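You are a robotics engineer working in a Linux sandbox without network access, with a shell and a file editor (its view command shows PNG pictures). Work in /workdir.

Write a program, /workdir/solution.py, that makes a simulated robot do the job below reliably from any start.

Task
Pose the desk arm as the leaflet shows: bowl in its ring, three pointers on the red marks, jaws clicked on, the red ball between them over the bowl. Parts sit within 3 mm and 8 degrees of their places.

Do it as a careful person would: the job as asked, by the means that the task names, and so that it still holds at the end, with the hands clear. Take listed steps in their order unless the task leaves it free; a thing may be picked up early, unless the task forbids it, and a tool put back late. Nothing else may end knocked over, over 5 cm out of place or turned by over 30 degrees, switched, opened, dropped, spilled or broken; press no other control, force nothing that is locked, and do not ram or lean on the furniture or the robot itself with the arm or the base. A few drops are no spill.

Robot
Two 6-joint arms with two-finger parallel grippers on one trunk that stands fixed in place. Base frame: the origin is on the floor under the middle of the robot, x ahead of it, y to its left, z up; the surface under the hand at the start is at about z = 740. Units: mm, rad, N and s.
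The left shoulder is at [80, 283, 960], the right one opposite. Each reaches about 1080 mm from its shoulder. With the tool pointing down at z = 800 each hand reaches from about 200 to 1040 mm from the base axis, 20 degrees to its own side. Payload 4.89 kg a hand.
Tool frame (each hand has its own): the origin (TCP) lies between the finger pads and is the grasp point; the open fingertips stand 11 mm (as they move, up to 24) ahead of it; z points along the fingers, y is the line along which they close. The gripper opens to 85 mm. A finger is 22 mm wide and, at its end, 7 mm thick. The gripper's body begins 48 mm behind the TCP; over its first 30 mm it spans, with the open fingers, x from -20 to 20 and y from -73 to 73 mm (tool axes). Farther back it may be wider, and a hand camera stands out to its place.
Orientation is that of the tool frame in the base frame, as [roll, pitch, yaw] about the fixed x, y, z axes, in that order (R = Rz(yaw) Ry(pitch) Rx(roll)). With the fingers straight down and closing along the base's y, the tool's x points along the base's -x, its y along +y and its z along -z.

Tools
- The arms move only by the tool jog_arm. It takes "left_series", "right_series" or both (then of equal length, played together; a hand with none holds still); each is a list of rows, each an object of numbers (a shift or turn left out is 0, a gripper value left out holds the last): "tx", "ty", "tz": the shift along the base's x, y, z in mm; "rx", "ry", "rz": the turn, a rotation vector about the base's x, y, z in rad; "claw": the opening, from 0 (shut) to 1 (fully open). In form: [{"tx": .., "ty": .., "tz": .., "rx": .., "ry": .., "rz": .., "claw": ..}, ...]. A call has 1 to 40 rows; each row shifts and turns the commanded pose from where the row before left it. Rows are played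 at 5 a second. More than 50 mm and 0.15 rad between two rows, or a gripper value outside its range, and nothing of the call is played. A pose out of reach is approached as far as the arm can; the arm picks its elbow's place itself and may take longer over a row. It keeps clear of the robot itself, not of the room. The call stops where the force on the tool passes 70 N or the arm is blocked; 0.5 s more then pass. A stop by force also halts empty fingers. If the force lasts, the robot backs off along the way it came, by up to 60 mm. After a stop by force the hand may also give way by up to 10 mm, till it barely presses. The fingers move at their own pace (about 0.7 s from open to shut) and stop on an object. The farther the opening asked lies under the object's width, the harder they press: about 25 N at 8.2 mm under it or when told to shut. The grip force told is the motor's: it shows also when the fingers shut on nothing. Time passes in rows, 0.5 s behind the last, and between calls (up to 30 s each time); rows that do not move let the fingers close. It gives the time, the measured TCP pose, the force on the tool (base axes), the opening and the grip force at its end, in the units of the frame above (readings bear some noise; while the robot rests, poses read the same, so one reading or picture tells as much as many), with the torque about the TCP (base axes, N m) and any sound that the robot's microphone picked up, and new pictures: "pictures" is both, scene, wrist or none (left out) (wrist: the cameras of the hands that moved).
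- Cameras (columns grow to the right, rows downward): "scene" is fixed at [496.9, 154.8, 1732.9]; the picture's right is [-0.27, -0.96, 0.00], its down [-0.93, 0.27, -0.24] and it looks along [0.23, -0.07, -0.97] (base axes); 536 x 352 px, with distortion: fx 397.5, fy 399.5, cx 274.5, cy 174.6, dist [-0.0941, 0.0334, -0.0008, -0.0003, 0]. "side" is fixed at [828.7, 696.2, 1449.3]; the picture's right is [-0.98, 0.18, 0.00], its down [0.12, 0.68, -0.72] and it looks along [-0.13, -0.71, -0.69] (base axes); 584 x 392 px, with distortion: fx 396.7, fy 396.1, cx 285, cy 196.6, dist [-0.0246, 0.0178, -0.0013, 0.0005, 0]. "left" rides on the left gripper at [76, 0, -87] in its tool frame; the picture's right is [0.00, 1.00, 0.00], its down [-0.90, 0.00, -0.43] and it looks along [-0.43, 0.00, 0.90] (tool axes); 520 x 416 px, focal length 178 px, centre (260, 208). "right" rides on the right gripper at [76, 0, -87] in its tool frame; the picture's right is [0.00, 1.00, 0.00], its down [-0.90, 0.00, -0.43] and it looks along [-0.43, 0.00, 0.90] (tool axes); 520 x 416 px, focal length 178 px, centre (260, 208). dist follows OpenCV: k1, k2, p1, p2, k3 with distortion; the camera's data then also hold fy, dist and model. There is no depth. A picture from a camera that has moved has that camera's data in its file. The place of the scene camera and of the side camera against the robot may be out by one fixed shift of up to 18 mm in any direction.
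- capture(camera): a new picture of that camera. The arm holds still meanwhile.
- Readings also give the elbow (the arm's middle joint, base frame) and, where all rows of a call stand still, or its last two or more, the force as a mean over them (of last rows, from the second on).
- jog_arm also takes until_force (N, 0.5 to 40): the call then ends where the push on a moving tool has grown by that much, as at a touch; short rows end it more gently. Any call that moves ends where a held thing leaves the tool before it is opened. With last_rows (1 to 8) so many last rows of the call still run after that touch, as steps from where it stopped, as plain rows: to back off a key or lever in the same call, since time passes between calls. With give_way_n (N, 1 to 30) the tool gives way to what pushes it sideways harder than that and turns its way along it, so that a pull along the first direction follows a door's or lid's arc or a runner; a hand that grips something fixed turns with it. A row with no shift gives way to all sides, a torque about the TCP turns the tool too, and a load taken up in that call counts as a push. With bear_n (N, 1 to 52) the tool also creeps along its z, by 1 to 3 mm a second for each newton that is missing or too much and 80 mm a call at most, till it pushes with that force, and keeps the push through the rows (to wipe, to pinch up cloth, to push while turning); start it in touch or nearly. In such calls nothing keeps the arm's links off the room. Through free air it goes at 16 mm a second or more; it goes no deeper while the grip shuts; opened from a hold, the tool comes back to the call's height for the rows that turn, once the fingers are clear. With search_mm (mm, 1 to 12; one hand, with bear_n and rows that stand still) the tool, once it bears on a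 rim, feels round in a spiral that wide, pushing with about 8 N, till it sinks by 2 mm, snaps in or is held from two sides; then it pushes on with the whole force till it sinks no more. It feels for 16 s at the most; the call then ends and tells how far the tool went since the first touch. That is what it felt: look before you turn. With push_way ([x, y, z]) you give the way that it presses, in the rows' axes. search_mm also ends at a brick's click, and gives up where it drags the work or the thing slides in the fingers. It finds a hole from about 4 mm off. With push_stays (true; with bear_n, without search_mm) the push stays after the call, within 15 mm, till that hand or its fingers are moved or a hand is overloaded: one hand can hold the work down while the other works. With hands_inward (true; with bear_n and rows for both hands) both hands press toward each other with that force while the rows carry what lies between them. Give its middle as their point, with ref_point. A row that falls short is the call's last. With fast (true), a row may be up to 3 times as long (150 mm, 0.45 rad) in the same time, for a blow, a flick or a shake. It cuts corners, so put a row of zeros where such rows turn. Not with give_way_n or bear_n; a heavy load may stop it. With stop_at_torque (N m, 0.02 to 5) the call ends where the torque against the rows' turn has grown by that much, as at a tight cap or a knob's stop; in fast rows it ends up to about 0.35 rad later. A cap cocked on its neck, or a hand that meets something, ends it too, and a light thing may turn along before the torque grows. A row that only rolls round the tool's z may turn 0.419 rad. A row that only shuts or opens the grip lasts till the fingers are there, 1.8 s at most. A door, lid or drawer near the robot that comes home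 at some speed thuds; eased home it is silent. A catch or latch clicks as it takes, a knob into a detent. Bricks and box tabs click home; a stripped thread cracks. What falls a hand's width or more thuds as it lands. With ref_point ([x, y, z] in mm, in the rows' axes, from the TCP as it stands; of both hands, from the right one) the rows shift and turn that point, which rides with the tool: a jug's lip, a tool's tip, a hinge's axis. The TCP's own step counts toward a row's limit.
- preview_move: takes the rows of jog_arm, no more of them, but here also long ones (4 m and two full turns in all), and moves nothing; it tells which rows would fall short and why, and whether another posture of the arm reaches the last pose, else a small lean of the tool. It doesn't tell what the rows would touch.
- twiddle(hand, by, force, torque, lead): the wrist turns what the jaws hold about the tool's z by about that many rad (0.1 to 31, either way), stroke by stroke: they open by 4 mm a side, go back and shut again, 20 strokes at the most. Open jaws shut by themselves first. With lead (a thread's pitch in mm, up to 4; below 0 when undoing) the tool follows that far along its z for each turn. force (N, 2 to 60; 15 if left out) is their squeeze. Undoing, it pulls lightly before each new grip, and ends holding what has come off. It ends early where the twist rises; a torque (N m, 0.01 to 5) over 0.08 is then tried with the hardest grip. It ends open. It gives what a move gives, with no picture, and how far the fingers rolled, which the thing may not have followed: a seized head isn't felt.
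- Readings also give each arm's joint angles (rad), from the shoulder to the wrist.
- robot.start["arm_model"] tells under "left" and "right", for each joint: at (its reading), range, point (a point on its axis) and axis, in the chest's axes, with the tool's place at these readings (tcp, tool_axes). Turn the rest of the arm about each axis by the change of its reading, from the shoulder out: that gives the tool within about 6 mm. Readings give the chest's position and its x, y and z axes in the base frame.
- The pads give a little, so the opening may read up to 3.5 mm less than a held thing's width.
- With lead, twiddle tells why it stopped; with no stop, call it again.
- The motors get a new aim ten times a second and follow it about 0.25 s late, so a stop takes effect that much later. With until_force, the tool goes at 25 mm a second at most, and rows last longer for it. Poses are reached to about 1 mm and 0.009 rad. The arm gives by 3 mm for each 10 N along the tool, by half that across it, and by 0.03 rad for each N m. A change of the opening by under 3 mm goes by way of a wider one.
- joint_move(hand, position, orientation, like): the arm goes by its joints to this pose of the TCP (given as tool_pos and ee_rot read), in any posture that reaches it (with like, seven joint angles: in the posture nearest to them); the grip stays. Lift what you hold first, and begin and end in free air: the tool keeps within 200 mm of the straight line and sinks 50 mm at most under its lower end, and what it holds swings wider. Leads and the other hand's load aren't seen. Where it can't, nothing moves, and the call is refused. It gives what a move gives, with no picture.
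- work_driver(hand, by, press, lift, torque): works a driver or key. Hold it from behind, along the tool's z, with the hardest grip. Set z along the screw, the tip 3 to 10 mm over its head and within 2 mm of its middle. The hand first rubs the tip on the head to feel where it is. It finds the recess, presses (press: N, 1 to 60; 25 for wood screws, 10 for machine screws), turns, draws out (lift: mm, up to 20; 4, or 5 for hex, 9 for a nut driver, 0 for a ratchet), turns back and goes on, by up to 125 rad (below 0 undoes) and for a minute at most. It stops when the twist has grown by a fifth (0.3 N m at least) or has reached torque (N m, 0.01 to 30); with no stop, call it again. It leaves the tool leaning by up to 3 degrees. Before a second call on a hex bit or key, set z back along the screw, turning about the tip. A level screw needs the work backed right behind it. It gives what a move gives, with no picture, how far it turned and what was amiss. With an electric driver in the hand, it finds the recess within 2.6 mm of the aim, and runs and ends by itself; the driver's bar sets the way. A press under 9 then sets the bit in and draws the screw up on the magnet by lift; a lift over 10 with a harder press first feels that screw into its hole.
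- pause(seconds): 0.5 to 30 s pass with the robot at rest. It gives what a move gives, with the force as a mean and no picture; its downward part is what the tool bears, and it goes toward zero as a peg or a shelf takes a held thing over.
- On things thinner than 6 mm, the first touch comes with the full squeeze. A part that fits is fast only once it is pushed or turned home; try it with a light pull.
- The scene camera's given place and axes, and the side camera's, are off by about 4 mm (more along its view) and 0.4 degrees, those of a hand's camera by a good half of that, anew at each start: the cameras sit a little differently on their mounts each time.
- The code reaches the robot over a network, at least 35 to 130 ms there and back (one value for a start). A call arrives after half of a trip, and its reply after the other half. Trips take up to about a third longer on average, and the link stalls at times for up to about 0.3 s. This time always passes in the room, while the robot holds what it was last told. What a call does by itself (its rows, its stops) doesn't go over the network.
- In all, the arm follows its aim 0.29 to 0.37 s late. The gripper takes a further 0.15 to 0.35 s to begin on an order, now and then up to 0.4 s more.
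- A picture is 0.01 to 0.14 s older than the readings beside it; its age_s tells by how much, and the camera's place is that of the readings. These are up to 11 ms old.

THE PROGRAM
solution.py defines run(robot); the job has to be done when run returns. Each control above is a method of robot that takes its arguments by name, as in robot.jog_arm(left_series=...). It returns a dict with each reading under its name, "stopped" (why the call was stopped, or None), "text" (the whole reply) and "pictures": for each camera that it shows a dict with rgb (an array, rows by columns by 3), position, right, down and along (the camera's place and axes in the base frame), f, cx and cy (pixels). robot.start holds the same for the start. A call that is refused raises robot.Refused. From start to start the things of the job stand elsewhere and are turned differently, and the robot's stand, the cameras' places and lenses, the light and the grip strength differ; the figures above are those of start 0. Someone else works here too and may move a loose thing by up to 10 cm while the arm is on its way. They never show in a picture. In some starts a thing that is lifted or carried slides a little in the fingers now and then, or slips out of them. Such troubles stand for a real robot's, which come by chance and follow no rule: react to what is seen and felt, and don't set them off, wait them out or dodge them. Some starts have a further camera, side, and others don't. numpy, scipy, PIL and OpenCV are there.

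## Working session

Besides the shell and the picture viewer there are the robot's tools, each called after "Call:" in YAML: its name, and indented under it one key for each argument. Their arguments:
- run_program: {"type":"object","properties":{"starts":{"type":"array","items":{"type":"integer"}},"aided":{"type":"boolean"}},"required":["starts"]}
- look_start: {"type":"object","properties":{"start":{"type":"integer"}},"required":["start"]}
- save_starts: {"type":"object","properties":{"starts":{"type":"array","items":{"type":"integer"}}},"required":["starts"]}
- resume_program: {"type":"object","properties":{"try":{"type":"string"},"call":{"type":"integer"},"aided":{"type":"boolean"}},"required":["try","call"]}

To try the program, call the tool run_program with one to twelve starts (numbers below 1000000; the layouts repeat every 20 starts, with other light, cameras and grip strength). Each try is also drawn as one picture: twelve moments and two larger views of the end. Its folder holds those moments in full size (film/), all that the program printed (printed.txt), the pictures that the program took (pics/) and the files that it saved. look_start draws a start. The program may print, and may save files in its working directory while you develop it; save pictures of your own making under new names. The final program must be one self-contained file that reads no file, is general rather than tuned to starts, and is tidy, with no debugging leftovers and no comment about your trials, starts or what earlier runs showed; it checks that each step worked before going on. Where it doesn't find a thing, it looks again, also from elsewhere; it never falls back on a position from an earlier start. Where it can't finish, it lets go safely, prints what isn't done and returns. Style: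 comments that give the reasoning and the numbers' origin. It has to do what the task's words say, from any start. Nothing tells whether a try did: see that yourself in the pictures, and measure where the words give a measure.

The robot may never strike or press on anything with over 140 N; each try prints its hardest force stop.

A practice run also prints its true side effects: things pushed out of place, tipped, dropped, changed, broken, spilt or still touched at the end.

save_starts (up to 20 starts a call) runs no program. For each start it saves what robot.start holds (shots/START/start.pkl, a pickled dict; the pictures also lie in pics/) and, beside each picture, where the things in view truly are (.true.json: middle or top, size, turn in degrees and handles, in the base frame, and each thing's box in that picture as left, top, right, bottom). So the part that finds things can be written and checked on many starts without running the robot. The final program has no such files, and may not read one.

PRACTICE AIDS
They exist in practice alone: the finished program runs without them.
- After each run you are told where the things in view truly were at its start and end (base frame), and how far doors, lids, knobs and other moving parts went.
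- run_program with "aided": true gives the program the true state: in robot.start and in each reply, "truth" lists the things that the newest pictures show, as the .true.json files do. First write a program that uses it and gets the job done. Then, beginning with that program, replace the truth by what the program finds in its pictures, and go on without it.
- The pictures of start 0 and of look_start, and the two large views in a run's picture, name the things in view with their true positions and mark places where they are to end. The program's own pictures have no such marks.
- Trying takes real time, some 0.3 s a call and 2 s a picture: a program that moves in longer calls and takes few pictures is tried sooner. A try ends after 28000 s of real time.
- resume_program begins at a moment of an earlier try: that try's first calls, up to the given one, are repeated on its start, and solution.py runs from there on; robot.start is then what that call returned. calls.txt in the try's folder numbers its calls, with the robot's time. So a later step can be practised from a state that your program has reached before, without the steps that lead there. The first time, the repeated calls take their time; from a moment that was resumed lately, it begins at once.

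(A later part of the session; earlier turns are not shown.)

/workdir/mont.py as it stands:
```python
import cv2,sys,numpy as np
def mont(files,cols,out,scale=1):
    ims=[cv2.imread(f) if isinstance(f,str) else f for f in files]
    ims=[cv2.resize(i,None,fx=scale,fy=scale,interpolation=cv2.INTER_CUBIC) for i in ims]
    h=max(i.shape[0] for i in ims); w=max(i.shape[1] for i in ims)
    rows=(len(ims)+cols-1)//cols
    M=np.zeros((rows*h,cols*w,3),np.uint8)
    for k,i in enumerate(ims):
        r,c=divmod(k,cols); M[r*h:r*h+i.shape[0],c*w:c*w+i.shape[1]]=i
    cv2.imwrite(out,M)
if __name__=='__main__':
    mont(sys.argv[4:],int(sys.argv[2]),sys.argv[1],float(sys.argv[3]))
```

View /workdir/v/m.png

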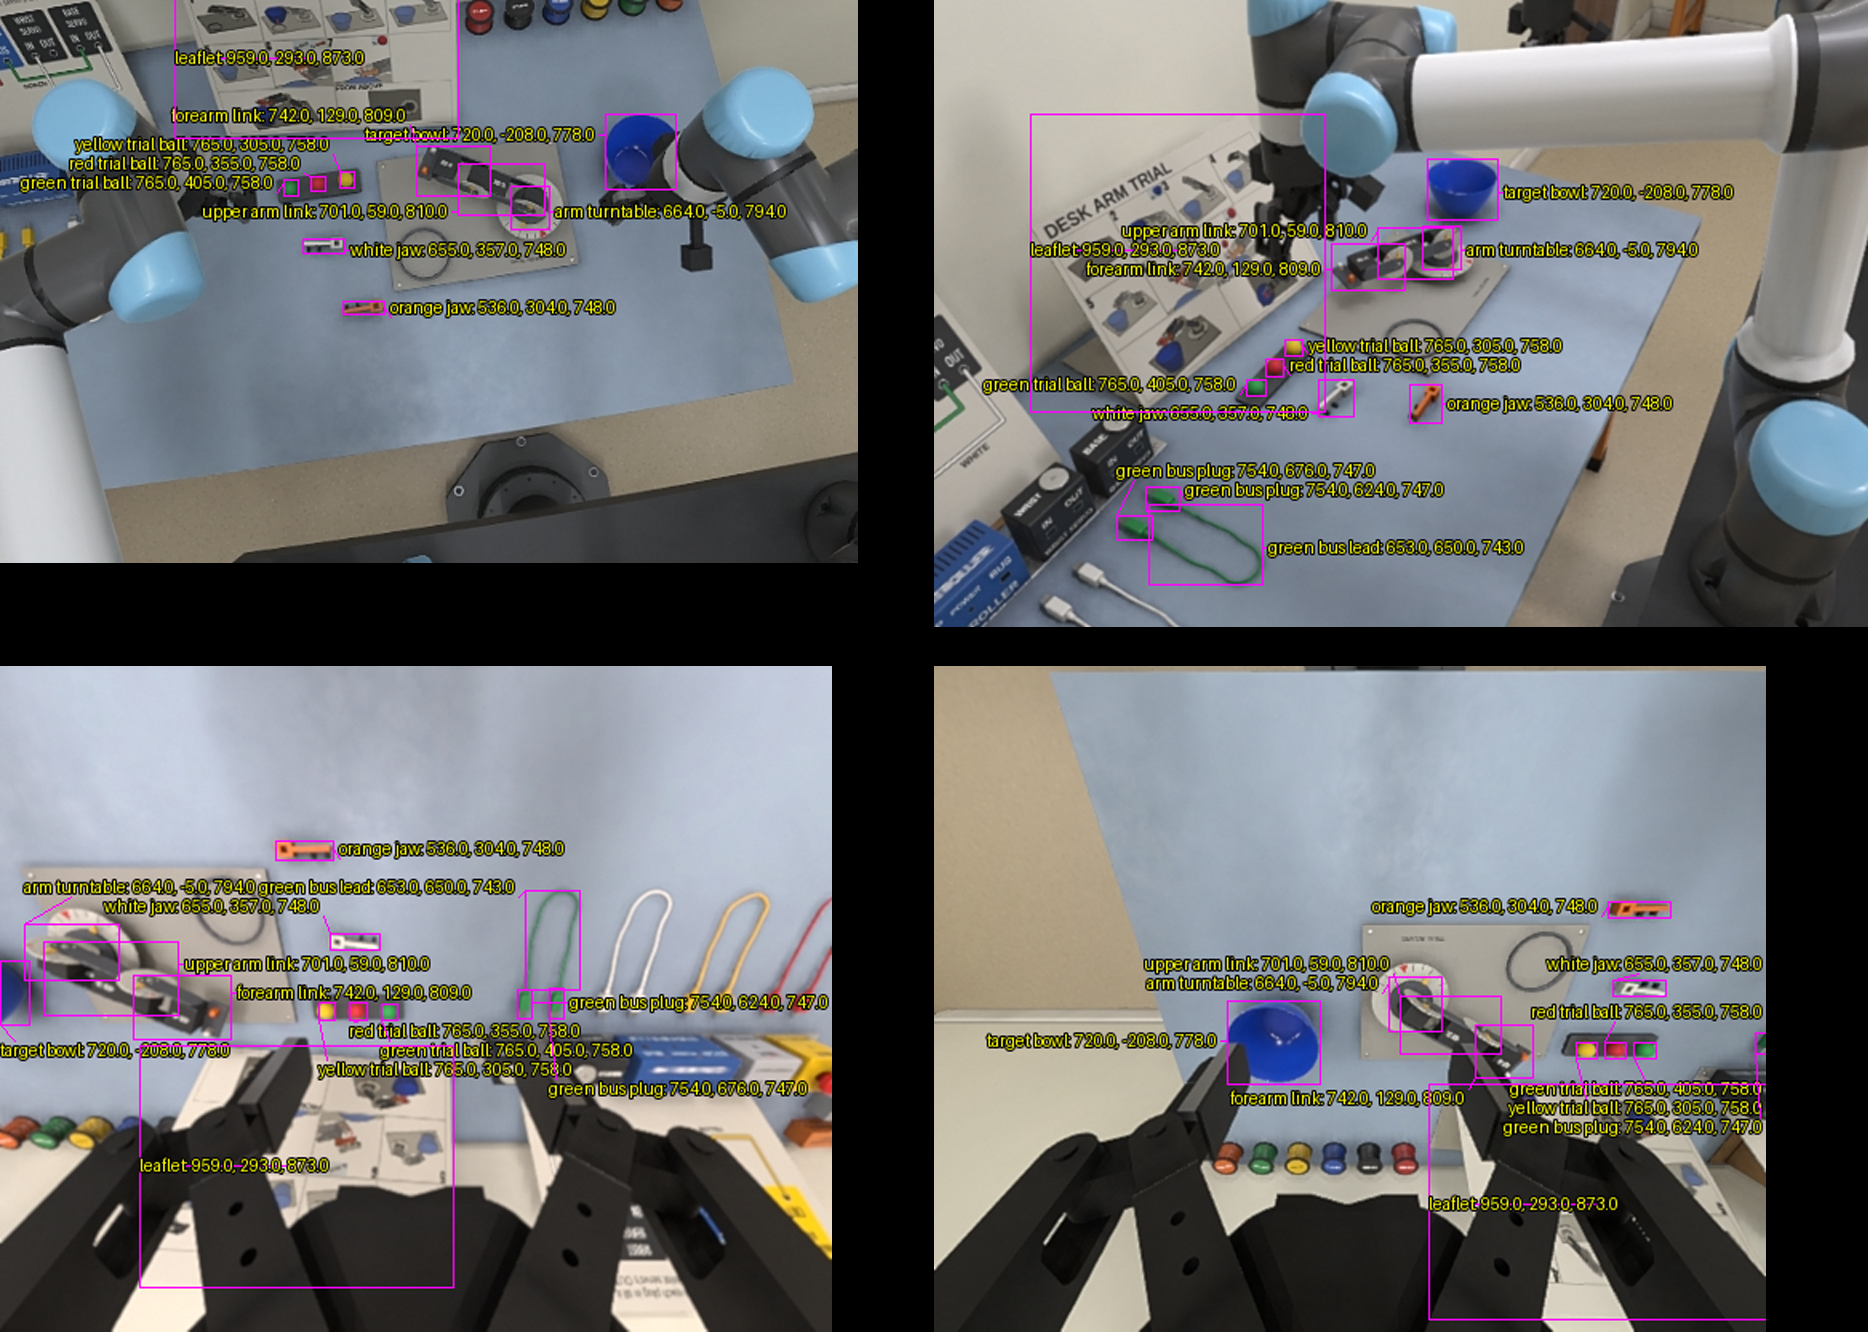

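```bash
cd /workdir; mkdir -p src; cat > src/lib0.py <<'E'
import numpy as np, cv2, pickle
from scipy.spatial.transform import Rotation as Rot
np.set_printoptions(precision=2, suppress=True, linewidth=160)
def unit(v):
    v=np.asarray(v,float); return v/np.linalg.norm(v)
def frame(z,x):
    z=unit(z); x=np.asarray(x,float); x=unit(x-z*(x@z)); return np.column_stack([x,np.cross(z,x),z])
def rz(a): return Rot.from_rotvec([0,0,np.radians(a)]).as_matrix()
DOWN=frame([0,0,-1],[-1,0,0])
class H:
    def __init__(s,robot,side,st):
        s.r=robot; s.side=side; s.st=st
    @property
    def p(s): return np.array(s.st['last'][s.side+'_tool_pos'],float)
    @property
    def R(s): return Rot.from_euler('xyz',s.st['last'][s.side+'_ee_rot']).as_matrix()
    def get(s,k): return s.st['last'][s.side+'_'+k]
    def jog(s,rows,**kw):
        out=s.r.jog_arm(**{s.side+'_series':rows},**kw); s.st['last']=out
        if out['stopped']: print('STOP',out['stopped'])
        return out
    def rows(s,p,R,p0=None,R0=None,step=45,turn=0.14):
        p0=s.p if p0 is None else p0; R0=s.R if R0 is None else R0
        d=np.asarray(p,float)-p0; w=Rot.from_matrix(R@R0.T).as_rotvec()
        n=int(max(1,np.ceil(np.linalg.norm(d)/step),np.ceil(np.linalg.norm(w)/turn)))
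        return [dict(zip(('tx','ty','tz','rx','ry','rz'),map(float,np.r_[d,w]/n))) for _ in range(n)]
    def go(s,p,R=None,claw=None,step=45,turn=0.14,**kw):
        R=s.R if R is None else R
        rows=s.rows(p,R,step=step,turn=turn)
        if claw is not None: rows[0]['claw']=claw
        while rows:
            out=s.jog(rows[:40],**kw); rows=rows[40:]
            if out['stopped']: break
        e=np.linalg.norm(s.p-p); a=Rot.from_matrix(R@s.R.T).magnitude()
        if e>3 or a>0.03: print('short',s.side,np.array(p),s.p,a,out['text'][:0])
        return out
    def claw(s,mm): return s.jog([{'claw':float(np.clip(mm/85,0,1))}])
    def shot(s,name=None):
        out=s.r.capture(camera=s.side); pic=out['pictures'][s.side]
        if name:
            pickle.dump(dict(pic,p=s.p,R=s.R,opening=s.get('opening')),open(name+'.pkl','wb'))
        return pic
    def cam_to(s,c,R,**kw):
        return s.go(np.asarray(c,float)-R@np.array([76,0,-87.]),R,**kw)
def hands(robot):
    st={'last':robot.start}
    return H(robot,'left',st),H(robot,'right',st)
E
cat > src/e1.py <<'E'
def run(robot):
    L,R=hands(robot)
    print(robot.start.keys())
    # leaflet of start 7
    c=np.array([959,293,873.]); Q=rz(-6)
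    up=Q@np.array([np.sin(np.radians(27)),0,np.cos(np.radians(27))]); n=Q@np.array([-np.cos(np.radians(27)),0,np.sin(np.radians(27))]); lat=Q@np.array([0,1,0.])
    mid=c+Q@np.array([-96+67,0,0])
    T=frame(-n,-up)
    L.go([600,350,1050],T)
    L.cam_to(mid+n*260+up*0,T); L.shot('lf_all')
    k=0
    for v in (65,-15,-85):
        for u in ((130,0,-130) if v!=-15 else (-130,0,130)):
            L.cam_to(mid+n*135+up*(v-20)+lat*u,T); L.shot(f'lf_{k}'); k+=1
    L.cam_to(mid+n*260+up*0,T)
    out=L.shot()
    print(out.keys())
E
cat src/lib0.py src/e1.py > solution.py
```

```text
(no output)
```

Call:
run_program:
  starts: [7]
  aided: true

```text
start 7: the program ran to its end; ended at 19 s after 23 calls; force stops 0; side effects: none; picture: runs/003_start7/film.png
truly, at the start (base frame, mm): target bowl middle [720.0, -208.0, 778.0], turned 168.0 degrees; red trial ball middle [765.0, 355.0, 758.0], turned 90.0 degrees; orange jaw middle [536.0, 304.0, 748.0], turned 122.0 degrees; white jaw middle [655.0, 357.0, 748.0], turned 112.0 degrees; arm turntable middle [664.0, -5.0, 794.0], turned to -30.0 degrees (shut -60.0, open 75.0); upper arm link middle [701.0, 59.0, 810.0], turned to -0.0 degrees (shut -5.0, open 100.0); green trial ball middle [765.0, 405.0, 758.0], turned 90.0 degrees; yellow trial ball middle [765.0, 305.0, 758.0], turned 90.0 degrees; green bus lead middle [653.0, 650.0, 743.0]; forearm link middle [742.0, 129.0, 809.0], turned to 0.0 degrees (shut -20.0, open 90.0); green bus plug middle [754.0, 624.0, 747.0], turned -90.0 degrees; green bus plug middle [754.0, 676.0, 747.0], turned -90.0 degrees; leaflet middle [959.0, 293.0, 873.0], turned -96.0 degrees
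truly, at the end (base frame, mm): target bowl middle [720.0, -208.0, 778.0], turned 168.0 degrees; red trial ball middle [765.0, 355.0, 758.0], turned 90.0 degrees; orange jaw middle [536.0, 304.0, 748.0], turned 122.0 degrees; white jaw middle [655.0, 357.0, 748.0], turned 112.0 degrees; leaflet middle [959.0, 293.0, 873.0], turned -96.0 degrees; yellow trial ball middle [765.0, 305.0, 758.0], turned 90.0 degrees; green trial ball middle [765.0, 405.0, 758.0], turned 90.0 degrees; forearm link middle [742.0, 129.0, 809.0], turned to 0.0 degrees (shut -20.0, open 90.0); arm turntable middle [664.0, -5.0, 794.0], turned to -30.0 degrees (shut -60.0, open 75.0); upper arm link middle [701.0, 59.0, 810.0], turned to -0.0 degrees (shut -5.0, open 100.0); green bus plug middle [754.0, 624.0, 747.0], turned -90.0 degrees
truly, parts that move: arm turntable turns from -60 (shut) to 75 (open) degrees: -30 at the start, -30 to -30 on the way, -30 at the end; upper arm link turns from -5 (shut) to 100 (open) degrees: -0 at the start, -0 to -0 on the way, -0 at the end; forearm link turns from -20 (shut) to 90 (open) degrees: 0 at the start, 0 to 0 on the way, 0 at the end
dict_keys(['stopped', 'text', 'time', 'left_tool_pos', 'left_ee_rot', 'left_force', 'left_moment', 'left_opening', 'left_gripper_force', 'left_joint angles', 'left_elbow', 'right_tool_pos', 'right_ee_rot', 'right_force', 'right_moment', 'right_opening', 'right_gripper_force', 'right_joint angles', 'right_elbow', 'chest position', 'chest axes', 'truth', 'pictures', 'arm_model'])
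short left [ 955.85  424.05 1002.6 ] [ 951.6  424.2 1002.1] 0.003956391572493611 
short left [ 928.67  165.47 1002.6 ] [ 929.7  168.3 1002.2] 0.008949138467576378 
short left [860.94 172.59 868.95] [861.6 173.7 865.4] 0.004300056548751882 
dict_keys(['position', 'right', 'down', 'along', 'f', 'cx', 'cy', 'age_s', 'rgb'])
```

```bash
cd /workdir; ls runs/003_start7 runs/003_start7/pics; cat runs/003_start7/calls.txt | head -30
cat > pm.py <<'E'
import sys,pickle,cv2,numpy as np
from mont import mont
# pm.py out cols scale rot crop(x0,y0,x1,y1) files
out,cols,scale,rot,crop=sys.argv[1:6]
ims=[]
for f in sys.argv[6:]:
    im=pickle.load(open(f,'rb'))['rgb'][...,::-1] if f.endswith('pkl') else cv2.imread(f)
    if crop!='-':
        x0,y0,x1,y1=map(int,crop.split(',')); im=im[y0:y1,x0:x1]
    if rot=='1': im=im[::-1,::-1]
    ims.append(np.ascontiguousarray(im))
mont(ims,int(cols),out,float(scale))
E
python3 pm.py v/m.png 1 3.2 1 - runs/003_start7/lf_all.pkl
```

```text
runs/003_start7:
calls.txt
film
film.png
lf_0.pkl
lf_1.pkl
lf_2.pkl
lf_3.pkl
lf_4.pkl
lf_5.pkl
lf_6.pkl
lf_7.pkl
lf_8.pkl
lf_all.pkl
pics
printed.txt
solution.py

runs/003_start7/pics:
000_left.json
000_left.png
000_right.json
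000_right.png
000_scene.json
000_scene.png
000_side.json
000_side.png
003_left.json
003_left.png
006_left.json
006_left.png
008_left.json
008_left.png
010_left.json
010_left.png
012_left.json
012_left.png
015_left.json
015_left.png
017_left.json
017_left.png
019_left.json
019_left.png
021_left.json
021_left.png
024_left.json
024_left.png
026_left.json
026_left.png
1 2.4 s jog_arm
2 4.1 s jog_arm
3 4.2 s capture
4 5.9 s jog_arm
5 5.9 s capture
6 7.2 s jog_arm
7 7.3 s capture
8 8.7 s jog_arm
9 8.7 s capture
10 10.0 s jog_arm
11 10.0 s capture
12 11.4 s jog_arm
13 11.4 s capture
14 12.7 s jog_arm
15 12.8 s capture
16 14.0 s jog_arm
17 14.1 s capture
18 15.4 s jog_arm
19 15.5 s capture
20 17.0 s jog_arm
21 17.1 s capture
22 18.8 s jog_arm
23 18.9 s capture
```

View /workdir/v/m.png

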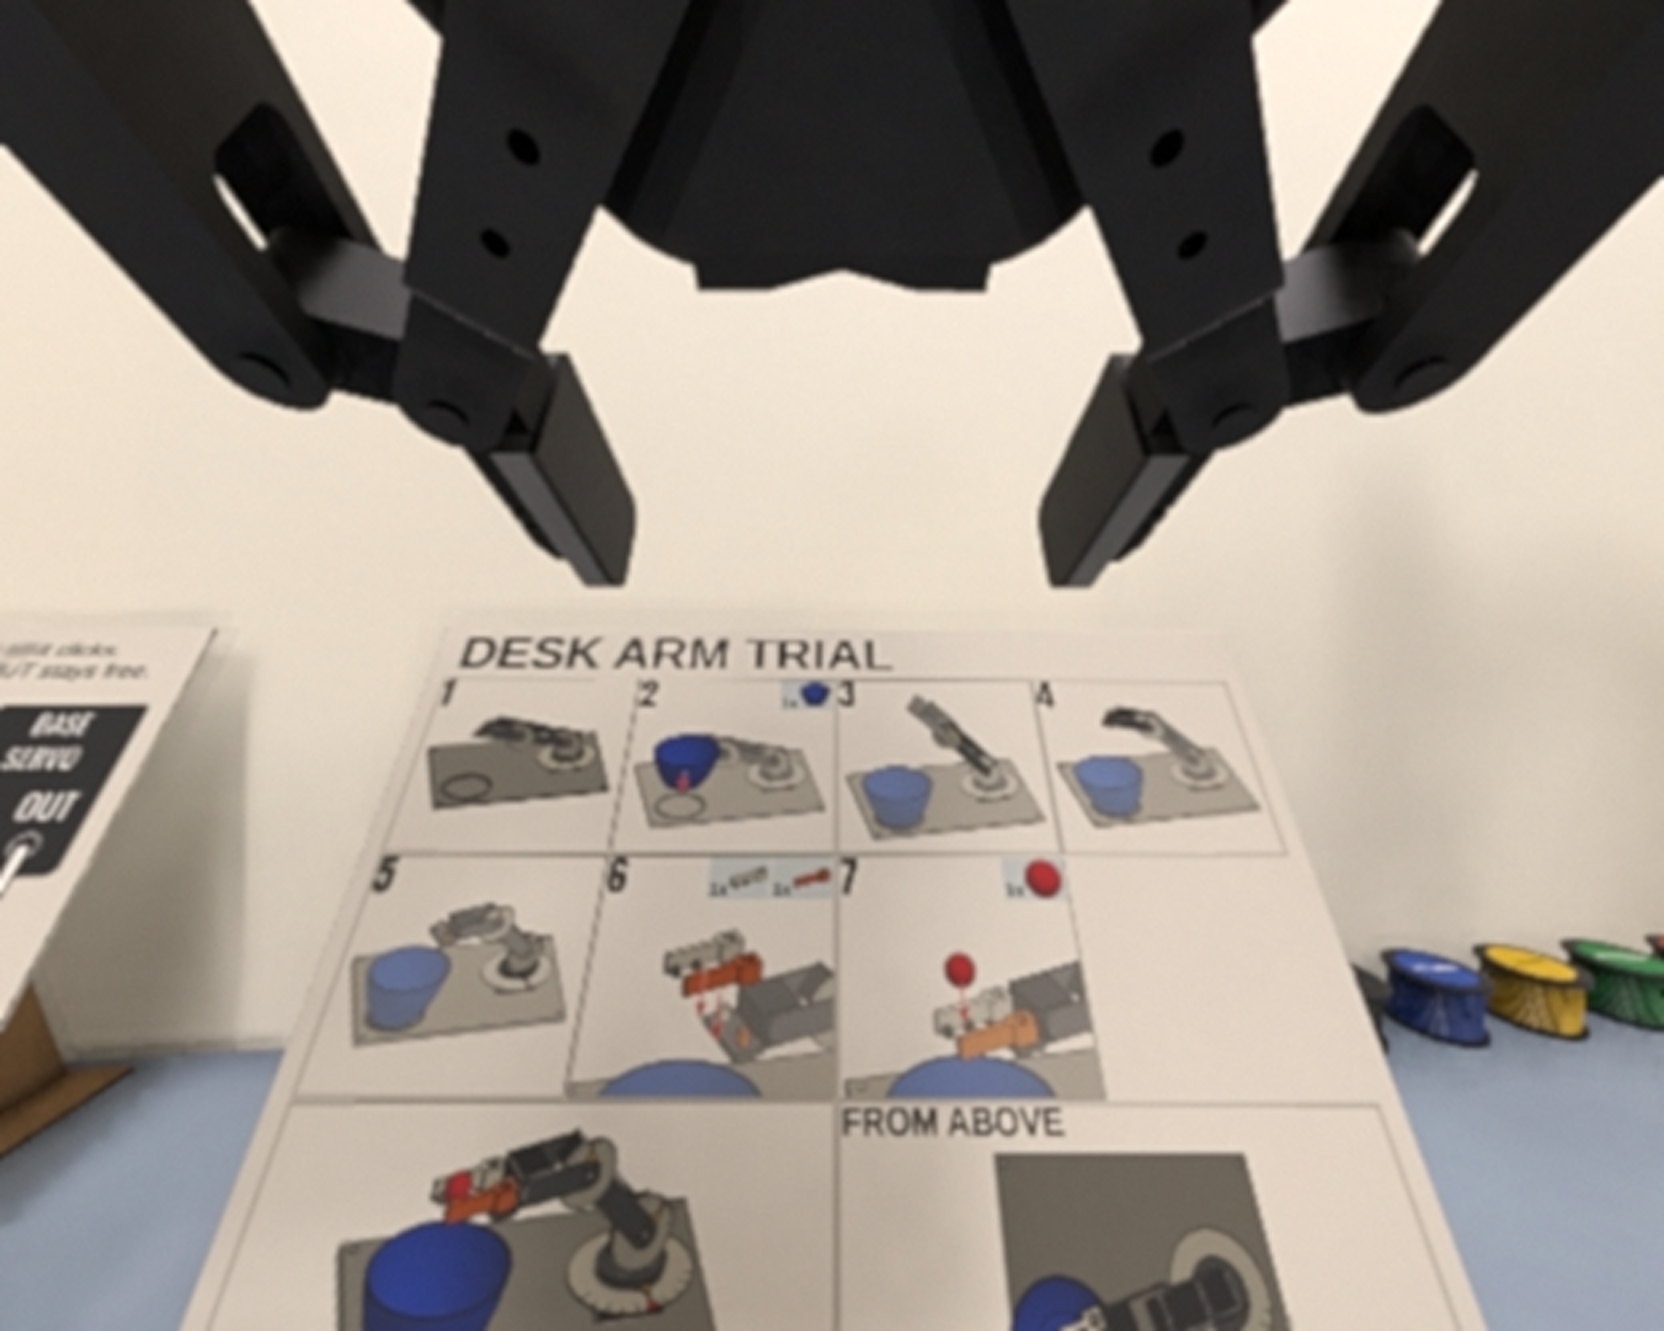

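```bash
cd /workdir; python3 pm.py v/m.png 2 2.2 1 50,0,470,240 runs/003_start7/lf_{1,4,5,6,7,8}.pkl
```

```text
(no output)
```

View /workdir/v/m.png

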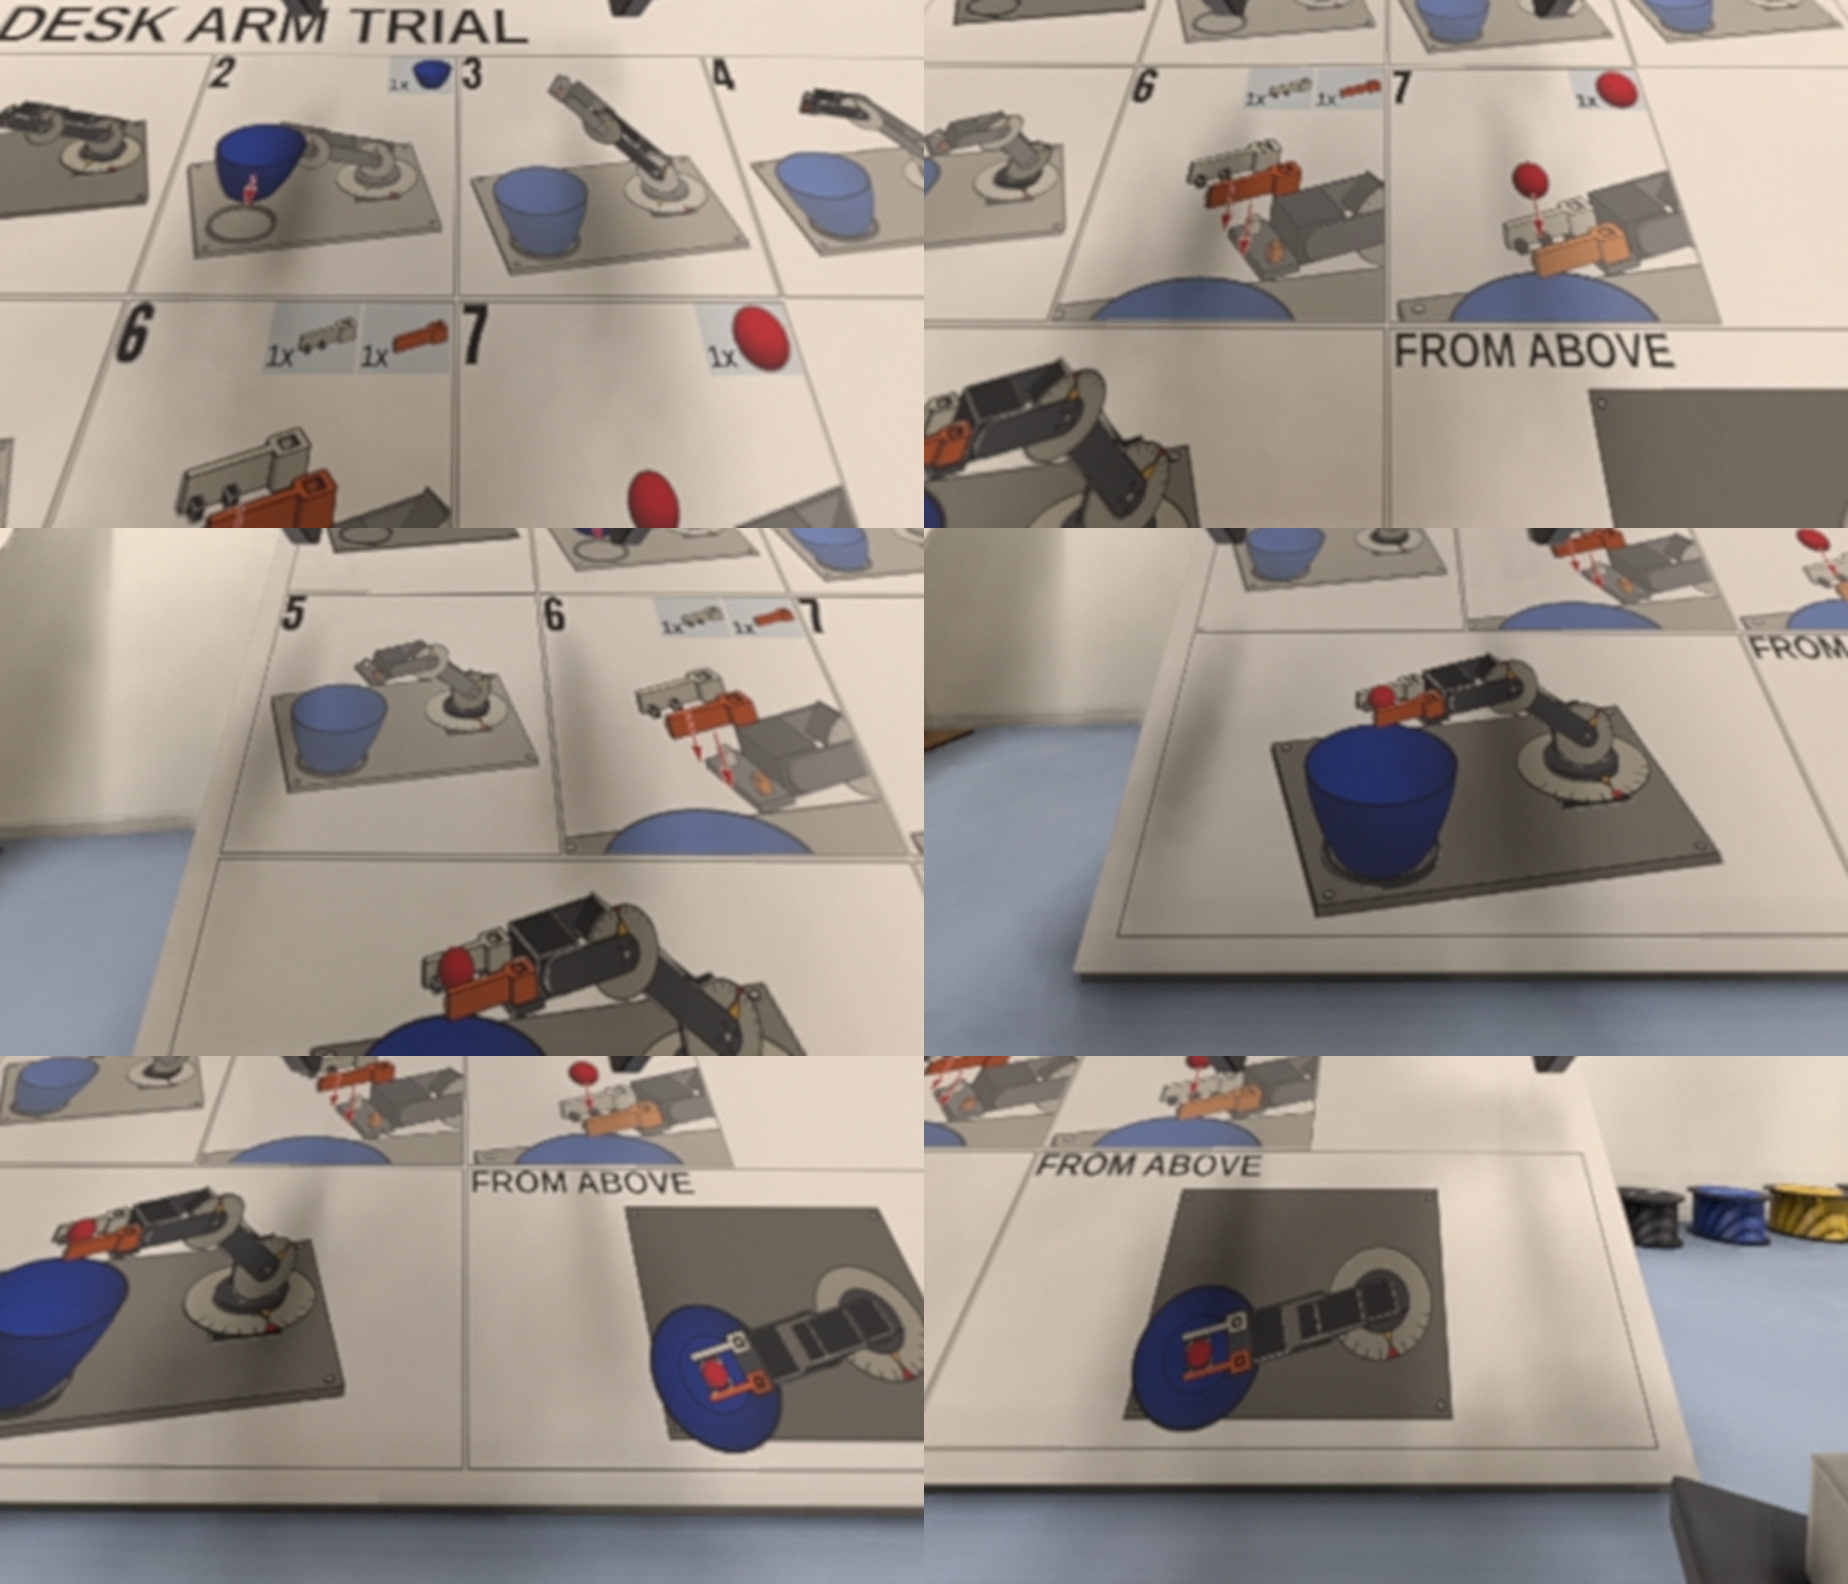

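```bash
cd /workdir; cat > src/e2.py <<'E'
def view(h,t,az,el,dist,name,flip=False):
    # camera at distance from t, az: direction (deg) from t to the camera, el: elevation; gripper above the camera's line of sight unless flip
    d=-np.array([np.cos(np.radians(el))*np.cos(np.radians(az)),np.cos(np.radians(el))*np.sin(np.radians(az)),np.sin(np.radians(el))])
    out=np.array([np.cos(np.radians(az)),np.sin(np.radians(az)),0])
    x=unit(np.cross(d,np.cross(out,d)) if el>80 else np.array([0,0,-1.])-d*(-d[2]))
    T=frame(d,x)
    c=np.asarray(t,float)-d*dist
    p=c-T@np.array([76,0,-87.])
    h.go([h.p[0],h.p[1],max(h.p[2],940)])
    h.go([p[0],p[1],max(p[2],940)],T)
    h.go(p,T); h.jog([{}]); h.shot(name)
def run(robot):
    L,R=hands(robot)
    L.go([450,600,1050])
    P=np.array([665,-5,810.]); a=np.array([.5,.866,0])
    view(R,P+[-10,90,-60],180,90,260,'a0')
    view(R,P+[0,0,0],180,90,130,'a1')
    view(R,P+a*100,150,90,130,'a2')
    view(R,P+a*180,150,90,120,'a3')
    view(R,P+a*190,150,55,110,'a4')
    view(R,P+a*100,150,35,120,'a5')
    view(R,P+a*0,150,35,120,'a6')
    view(R,P+a*0,240,45,130,'a7')
    view(R,P+[-80,170,-60],180,90,125,'ring')
    view(R,[536,304,750],180,90,112,'j0')
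    view(R,[536,304,750],180,55,85,'j1')
    view(R,[655,357,750],180,90,112,'j2')
    view(R,[655,357,750],180,55,85,'j3')
    view(R,[765,355,758],180,90,120,'b0')
    view(R,[720,-208,790],180,90,160,'w0')
    view(R,[720,-208,780],180,35,170,'w1')
E
cat src/lib0.py src/e2.py > solution.py
```

```text
(no output)
```

Call:
run_program:
  starts: [7]

```text
start 7: the program ran to its end; ended at 86 s after 81 calls; force stops 0; side effects: none; picture: runs/004_start7/film.png
truly, at the start (base frame, mm): target bowl middle [720.0, -208.0, 778.0], turned 168.0 degrees; red trial ball middle [765.0, 355.0, 758.0], turned 90.0 degrees; orange jaw middle [536.0, 304.0, 748.0], turned 122.0 degrees; white jaw middle [655.0, 357.0, 748.0], turned 112.0 degrees; arm turntable middle [664.0, -5.0, 794.0], turned to -30.0 degrees (shut -60.0, open 75.0); upper arm link middle [701.0, 59.0, 810.0], turned to -0.0 degrees (shut -5.0, open 100.0); green trial ball middle [765.0, 405.0, 758.0], turned 90.0 degrees; yellow trial ball middle [765.0, 305.0, 758.0], turned 90.0 degrees; green bus lead middle [653.0, 650.0, 743.0]; forearm link middle [742.0, 129.0, 809.0], turned to 0.0 degrees (shut -20.0, open 90.0); green bus plug middle [754.0, 624.0, 747.0], turned -90.0 degrees; green bus plug middle [754.0, 676.0, 747.0], turned -90.0 degrees; leaflet middle [959.0, 293.0, 873.0], turned -96.0 degrees
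truly, at the end (base frame, mm): target bowl middle [720.0, -208.0, 778.0], turned 168.0 degrees; red trial ball middle [765.0, 355.0, 758.0], turned 90.0 degrees; orange jaw middle [536.0, 304.0, 748.0], turned 122.0 degrees; white jaw middle [655.0, 357.0, 748.0], turned 112.0 degrees; arm turntable middle [664.0, -5.0, 794.0], turned to -30.0 degrees (shut -60.0, open 75.0); upper arm link middle [701.0, 59.0, 810.0], turned to -0.0 degrees (shut -5.0, open 100.0); forearm link middle [742.0, 129.0, 809.0], turned to 0.0 degrees (shut -20.0, open 90.0); yellow wire reel middle [1045.0, -205.0, 759.0], turned -82.0 degrees; green bus lead middle [653.0, 650.0, 743.0]; green wire reel middle [1045.0, -280.0, 759.0], turned -101.0 degrees; blue wire reel middle [1045.0, -130.0, 759.0], turned -96.0 degrees; orange wire reel middle [1045.0, -355.0, 759.0], turned -77.0 degrees; black wire reel middle [1045.0, -55.0, 759.0], turned -87.0 degrees; white bus lead middle [653.0, 780.0, 743.0]; green bus plug middle [754.0, 624.0, 747.0], turned -90.0 degrees; red wire reel middle [1045.0, 20.0, 759.0], turned -90.0 degrees
truly, parts that move: arm turntable turns from -60 (shut) to 75 (open) degrees: -30 at the start, -30 to -30 on the way, -30 at the end; upper arm link turns from -5 (shut) to 100 (open) degrees: -0 at the start, -0 to -0 on the way, -0 at the end; forearm link turns from -20 (shut) to 90 (open) degrees: 0 at the start, 0 to 0 on the way, 0 at the end
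short right [780.82  43.6  853.  ] [784.4  44.6 854.8] 0.004111830371536628 
short right [784.7  44.3 940. ] [782.7  42.4 937.9] 0.0 
short right [820.82 112.88 940.  ] [803.3  82.8 939.7] 0.005376547968968653 
short right [820.82 112.88 843.  ] [809.8  96.8 885.7] 0.004111841069559219 
short right [809.9  96.9 940. ] [808.5  96.3 904. ] 0.011000000000000117 
short right [612. 304. 940.] [621.4 279.4 940.3] 0.003012998801505619 
short right [613.2 303.8 940. ] [609.7 302.3 901.9] 0.0043578655038906625 
short right [731. 357. 940.] [653.9 325.5 939.5] 0.35302285581942855 
short right [731. 357. 775.] [655.3 325.4 935.5] 0.3460301460658459 
short right [718.4 357.  940. ] [655.4 325.1 939. ] 0.265933010475885 
short right [718.4  357.   791.95] [686.  340.4 866.5] 0.1291960125927839 
short right [686.  340.4 940. ] [683.  339.  902.5] 0.007071064129013491 
short right [841. 355. 940.] [683.6 337.7 902.9] 0.4852020002616291 
short right [841. 355. 791.] [685.  337.7 901.6] 0.48026331576598275 
short right [685.  337.6 940. ] [683.7 336.4 920.5] 0.008283652377040302 
short right [ 695.6 -208.   940. ] [ 697.  -210.4  941.2] 0.006225410335743573
```

```bash
cd /workdir; python3 pm.py v/m.png 2 2.1 0 40,0,480,270 runs/004_start7/a{0,1,2,3,4,5}.pkl;  python3 pm.py v/m2.png 2 2.1 0 40,0,480,270 runs/004_start7/{a6,a7,ring,j0,j1,w1}.pkl
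```

```text
(no output)
```

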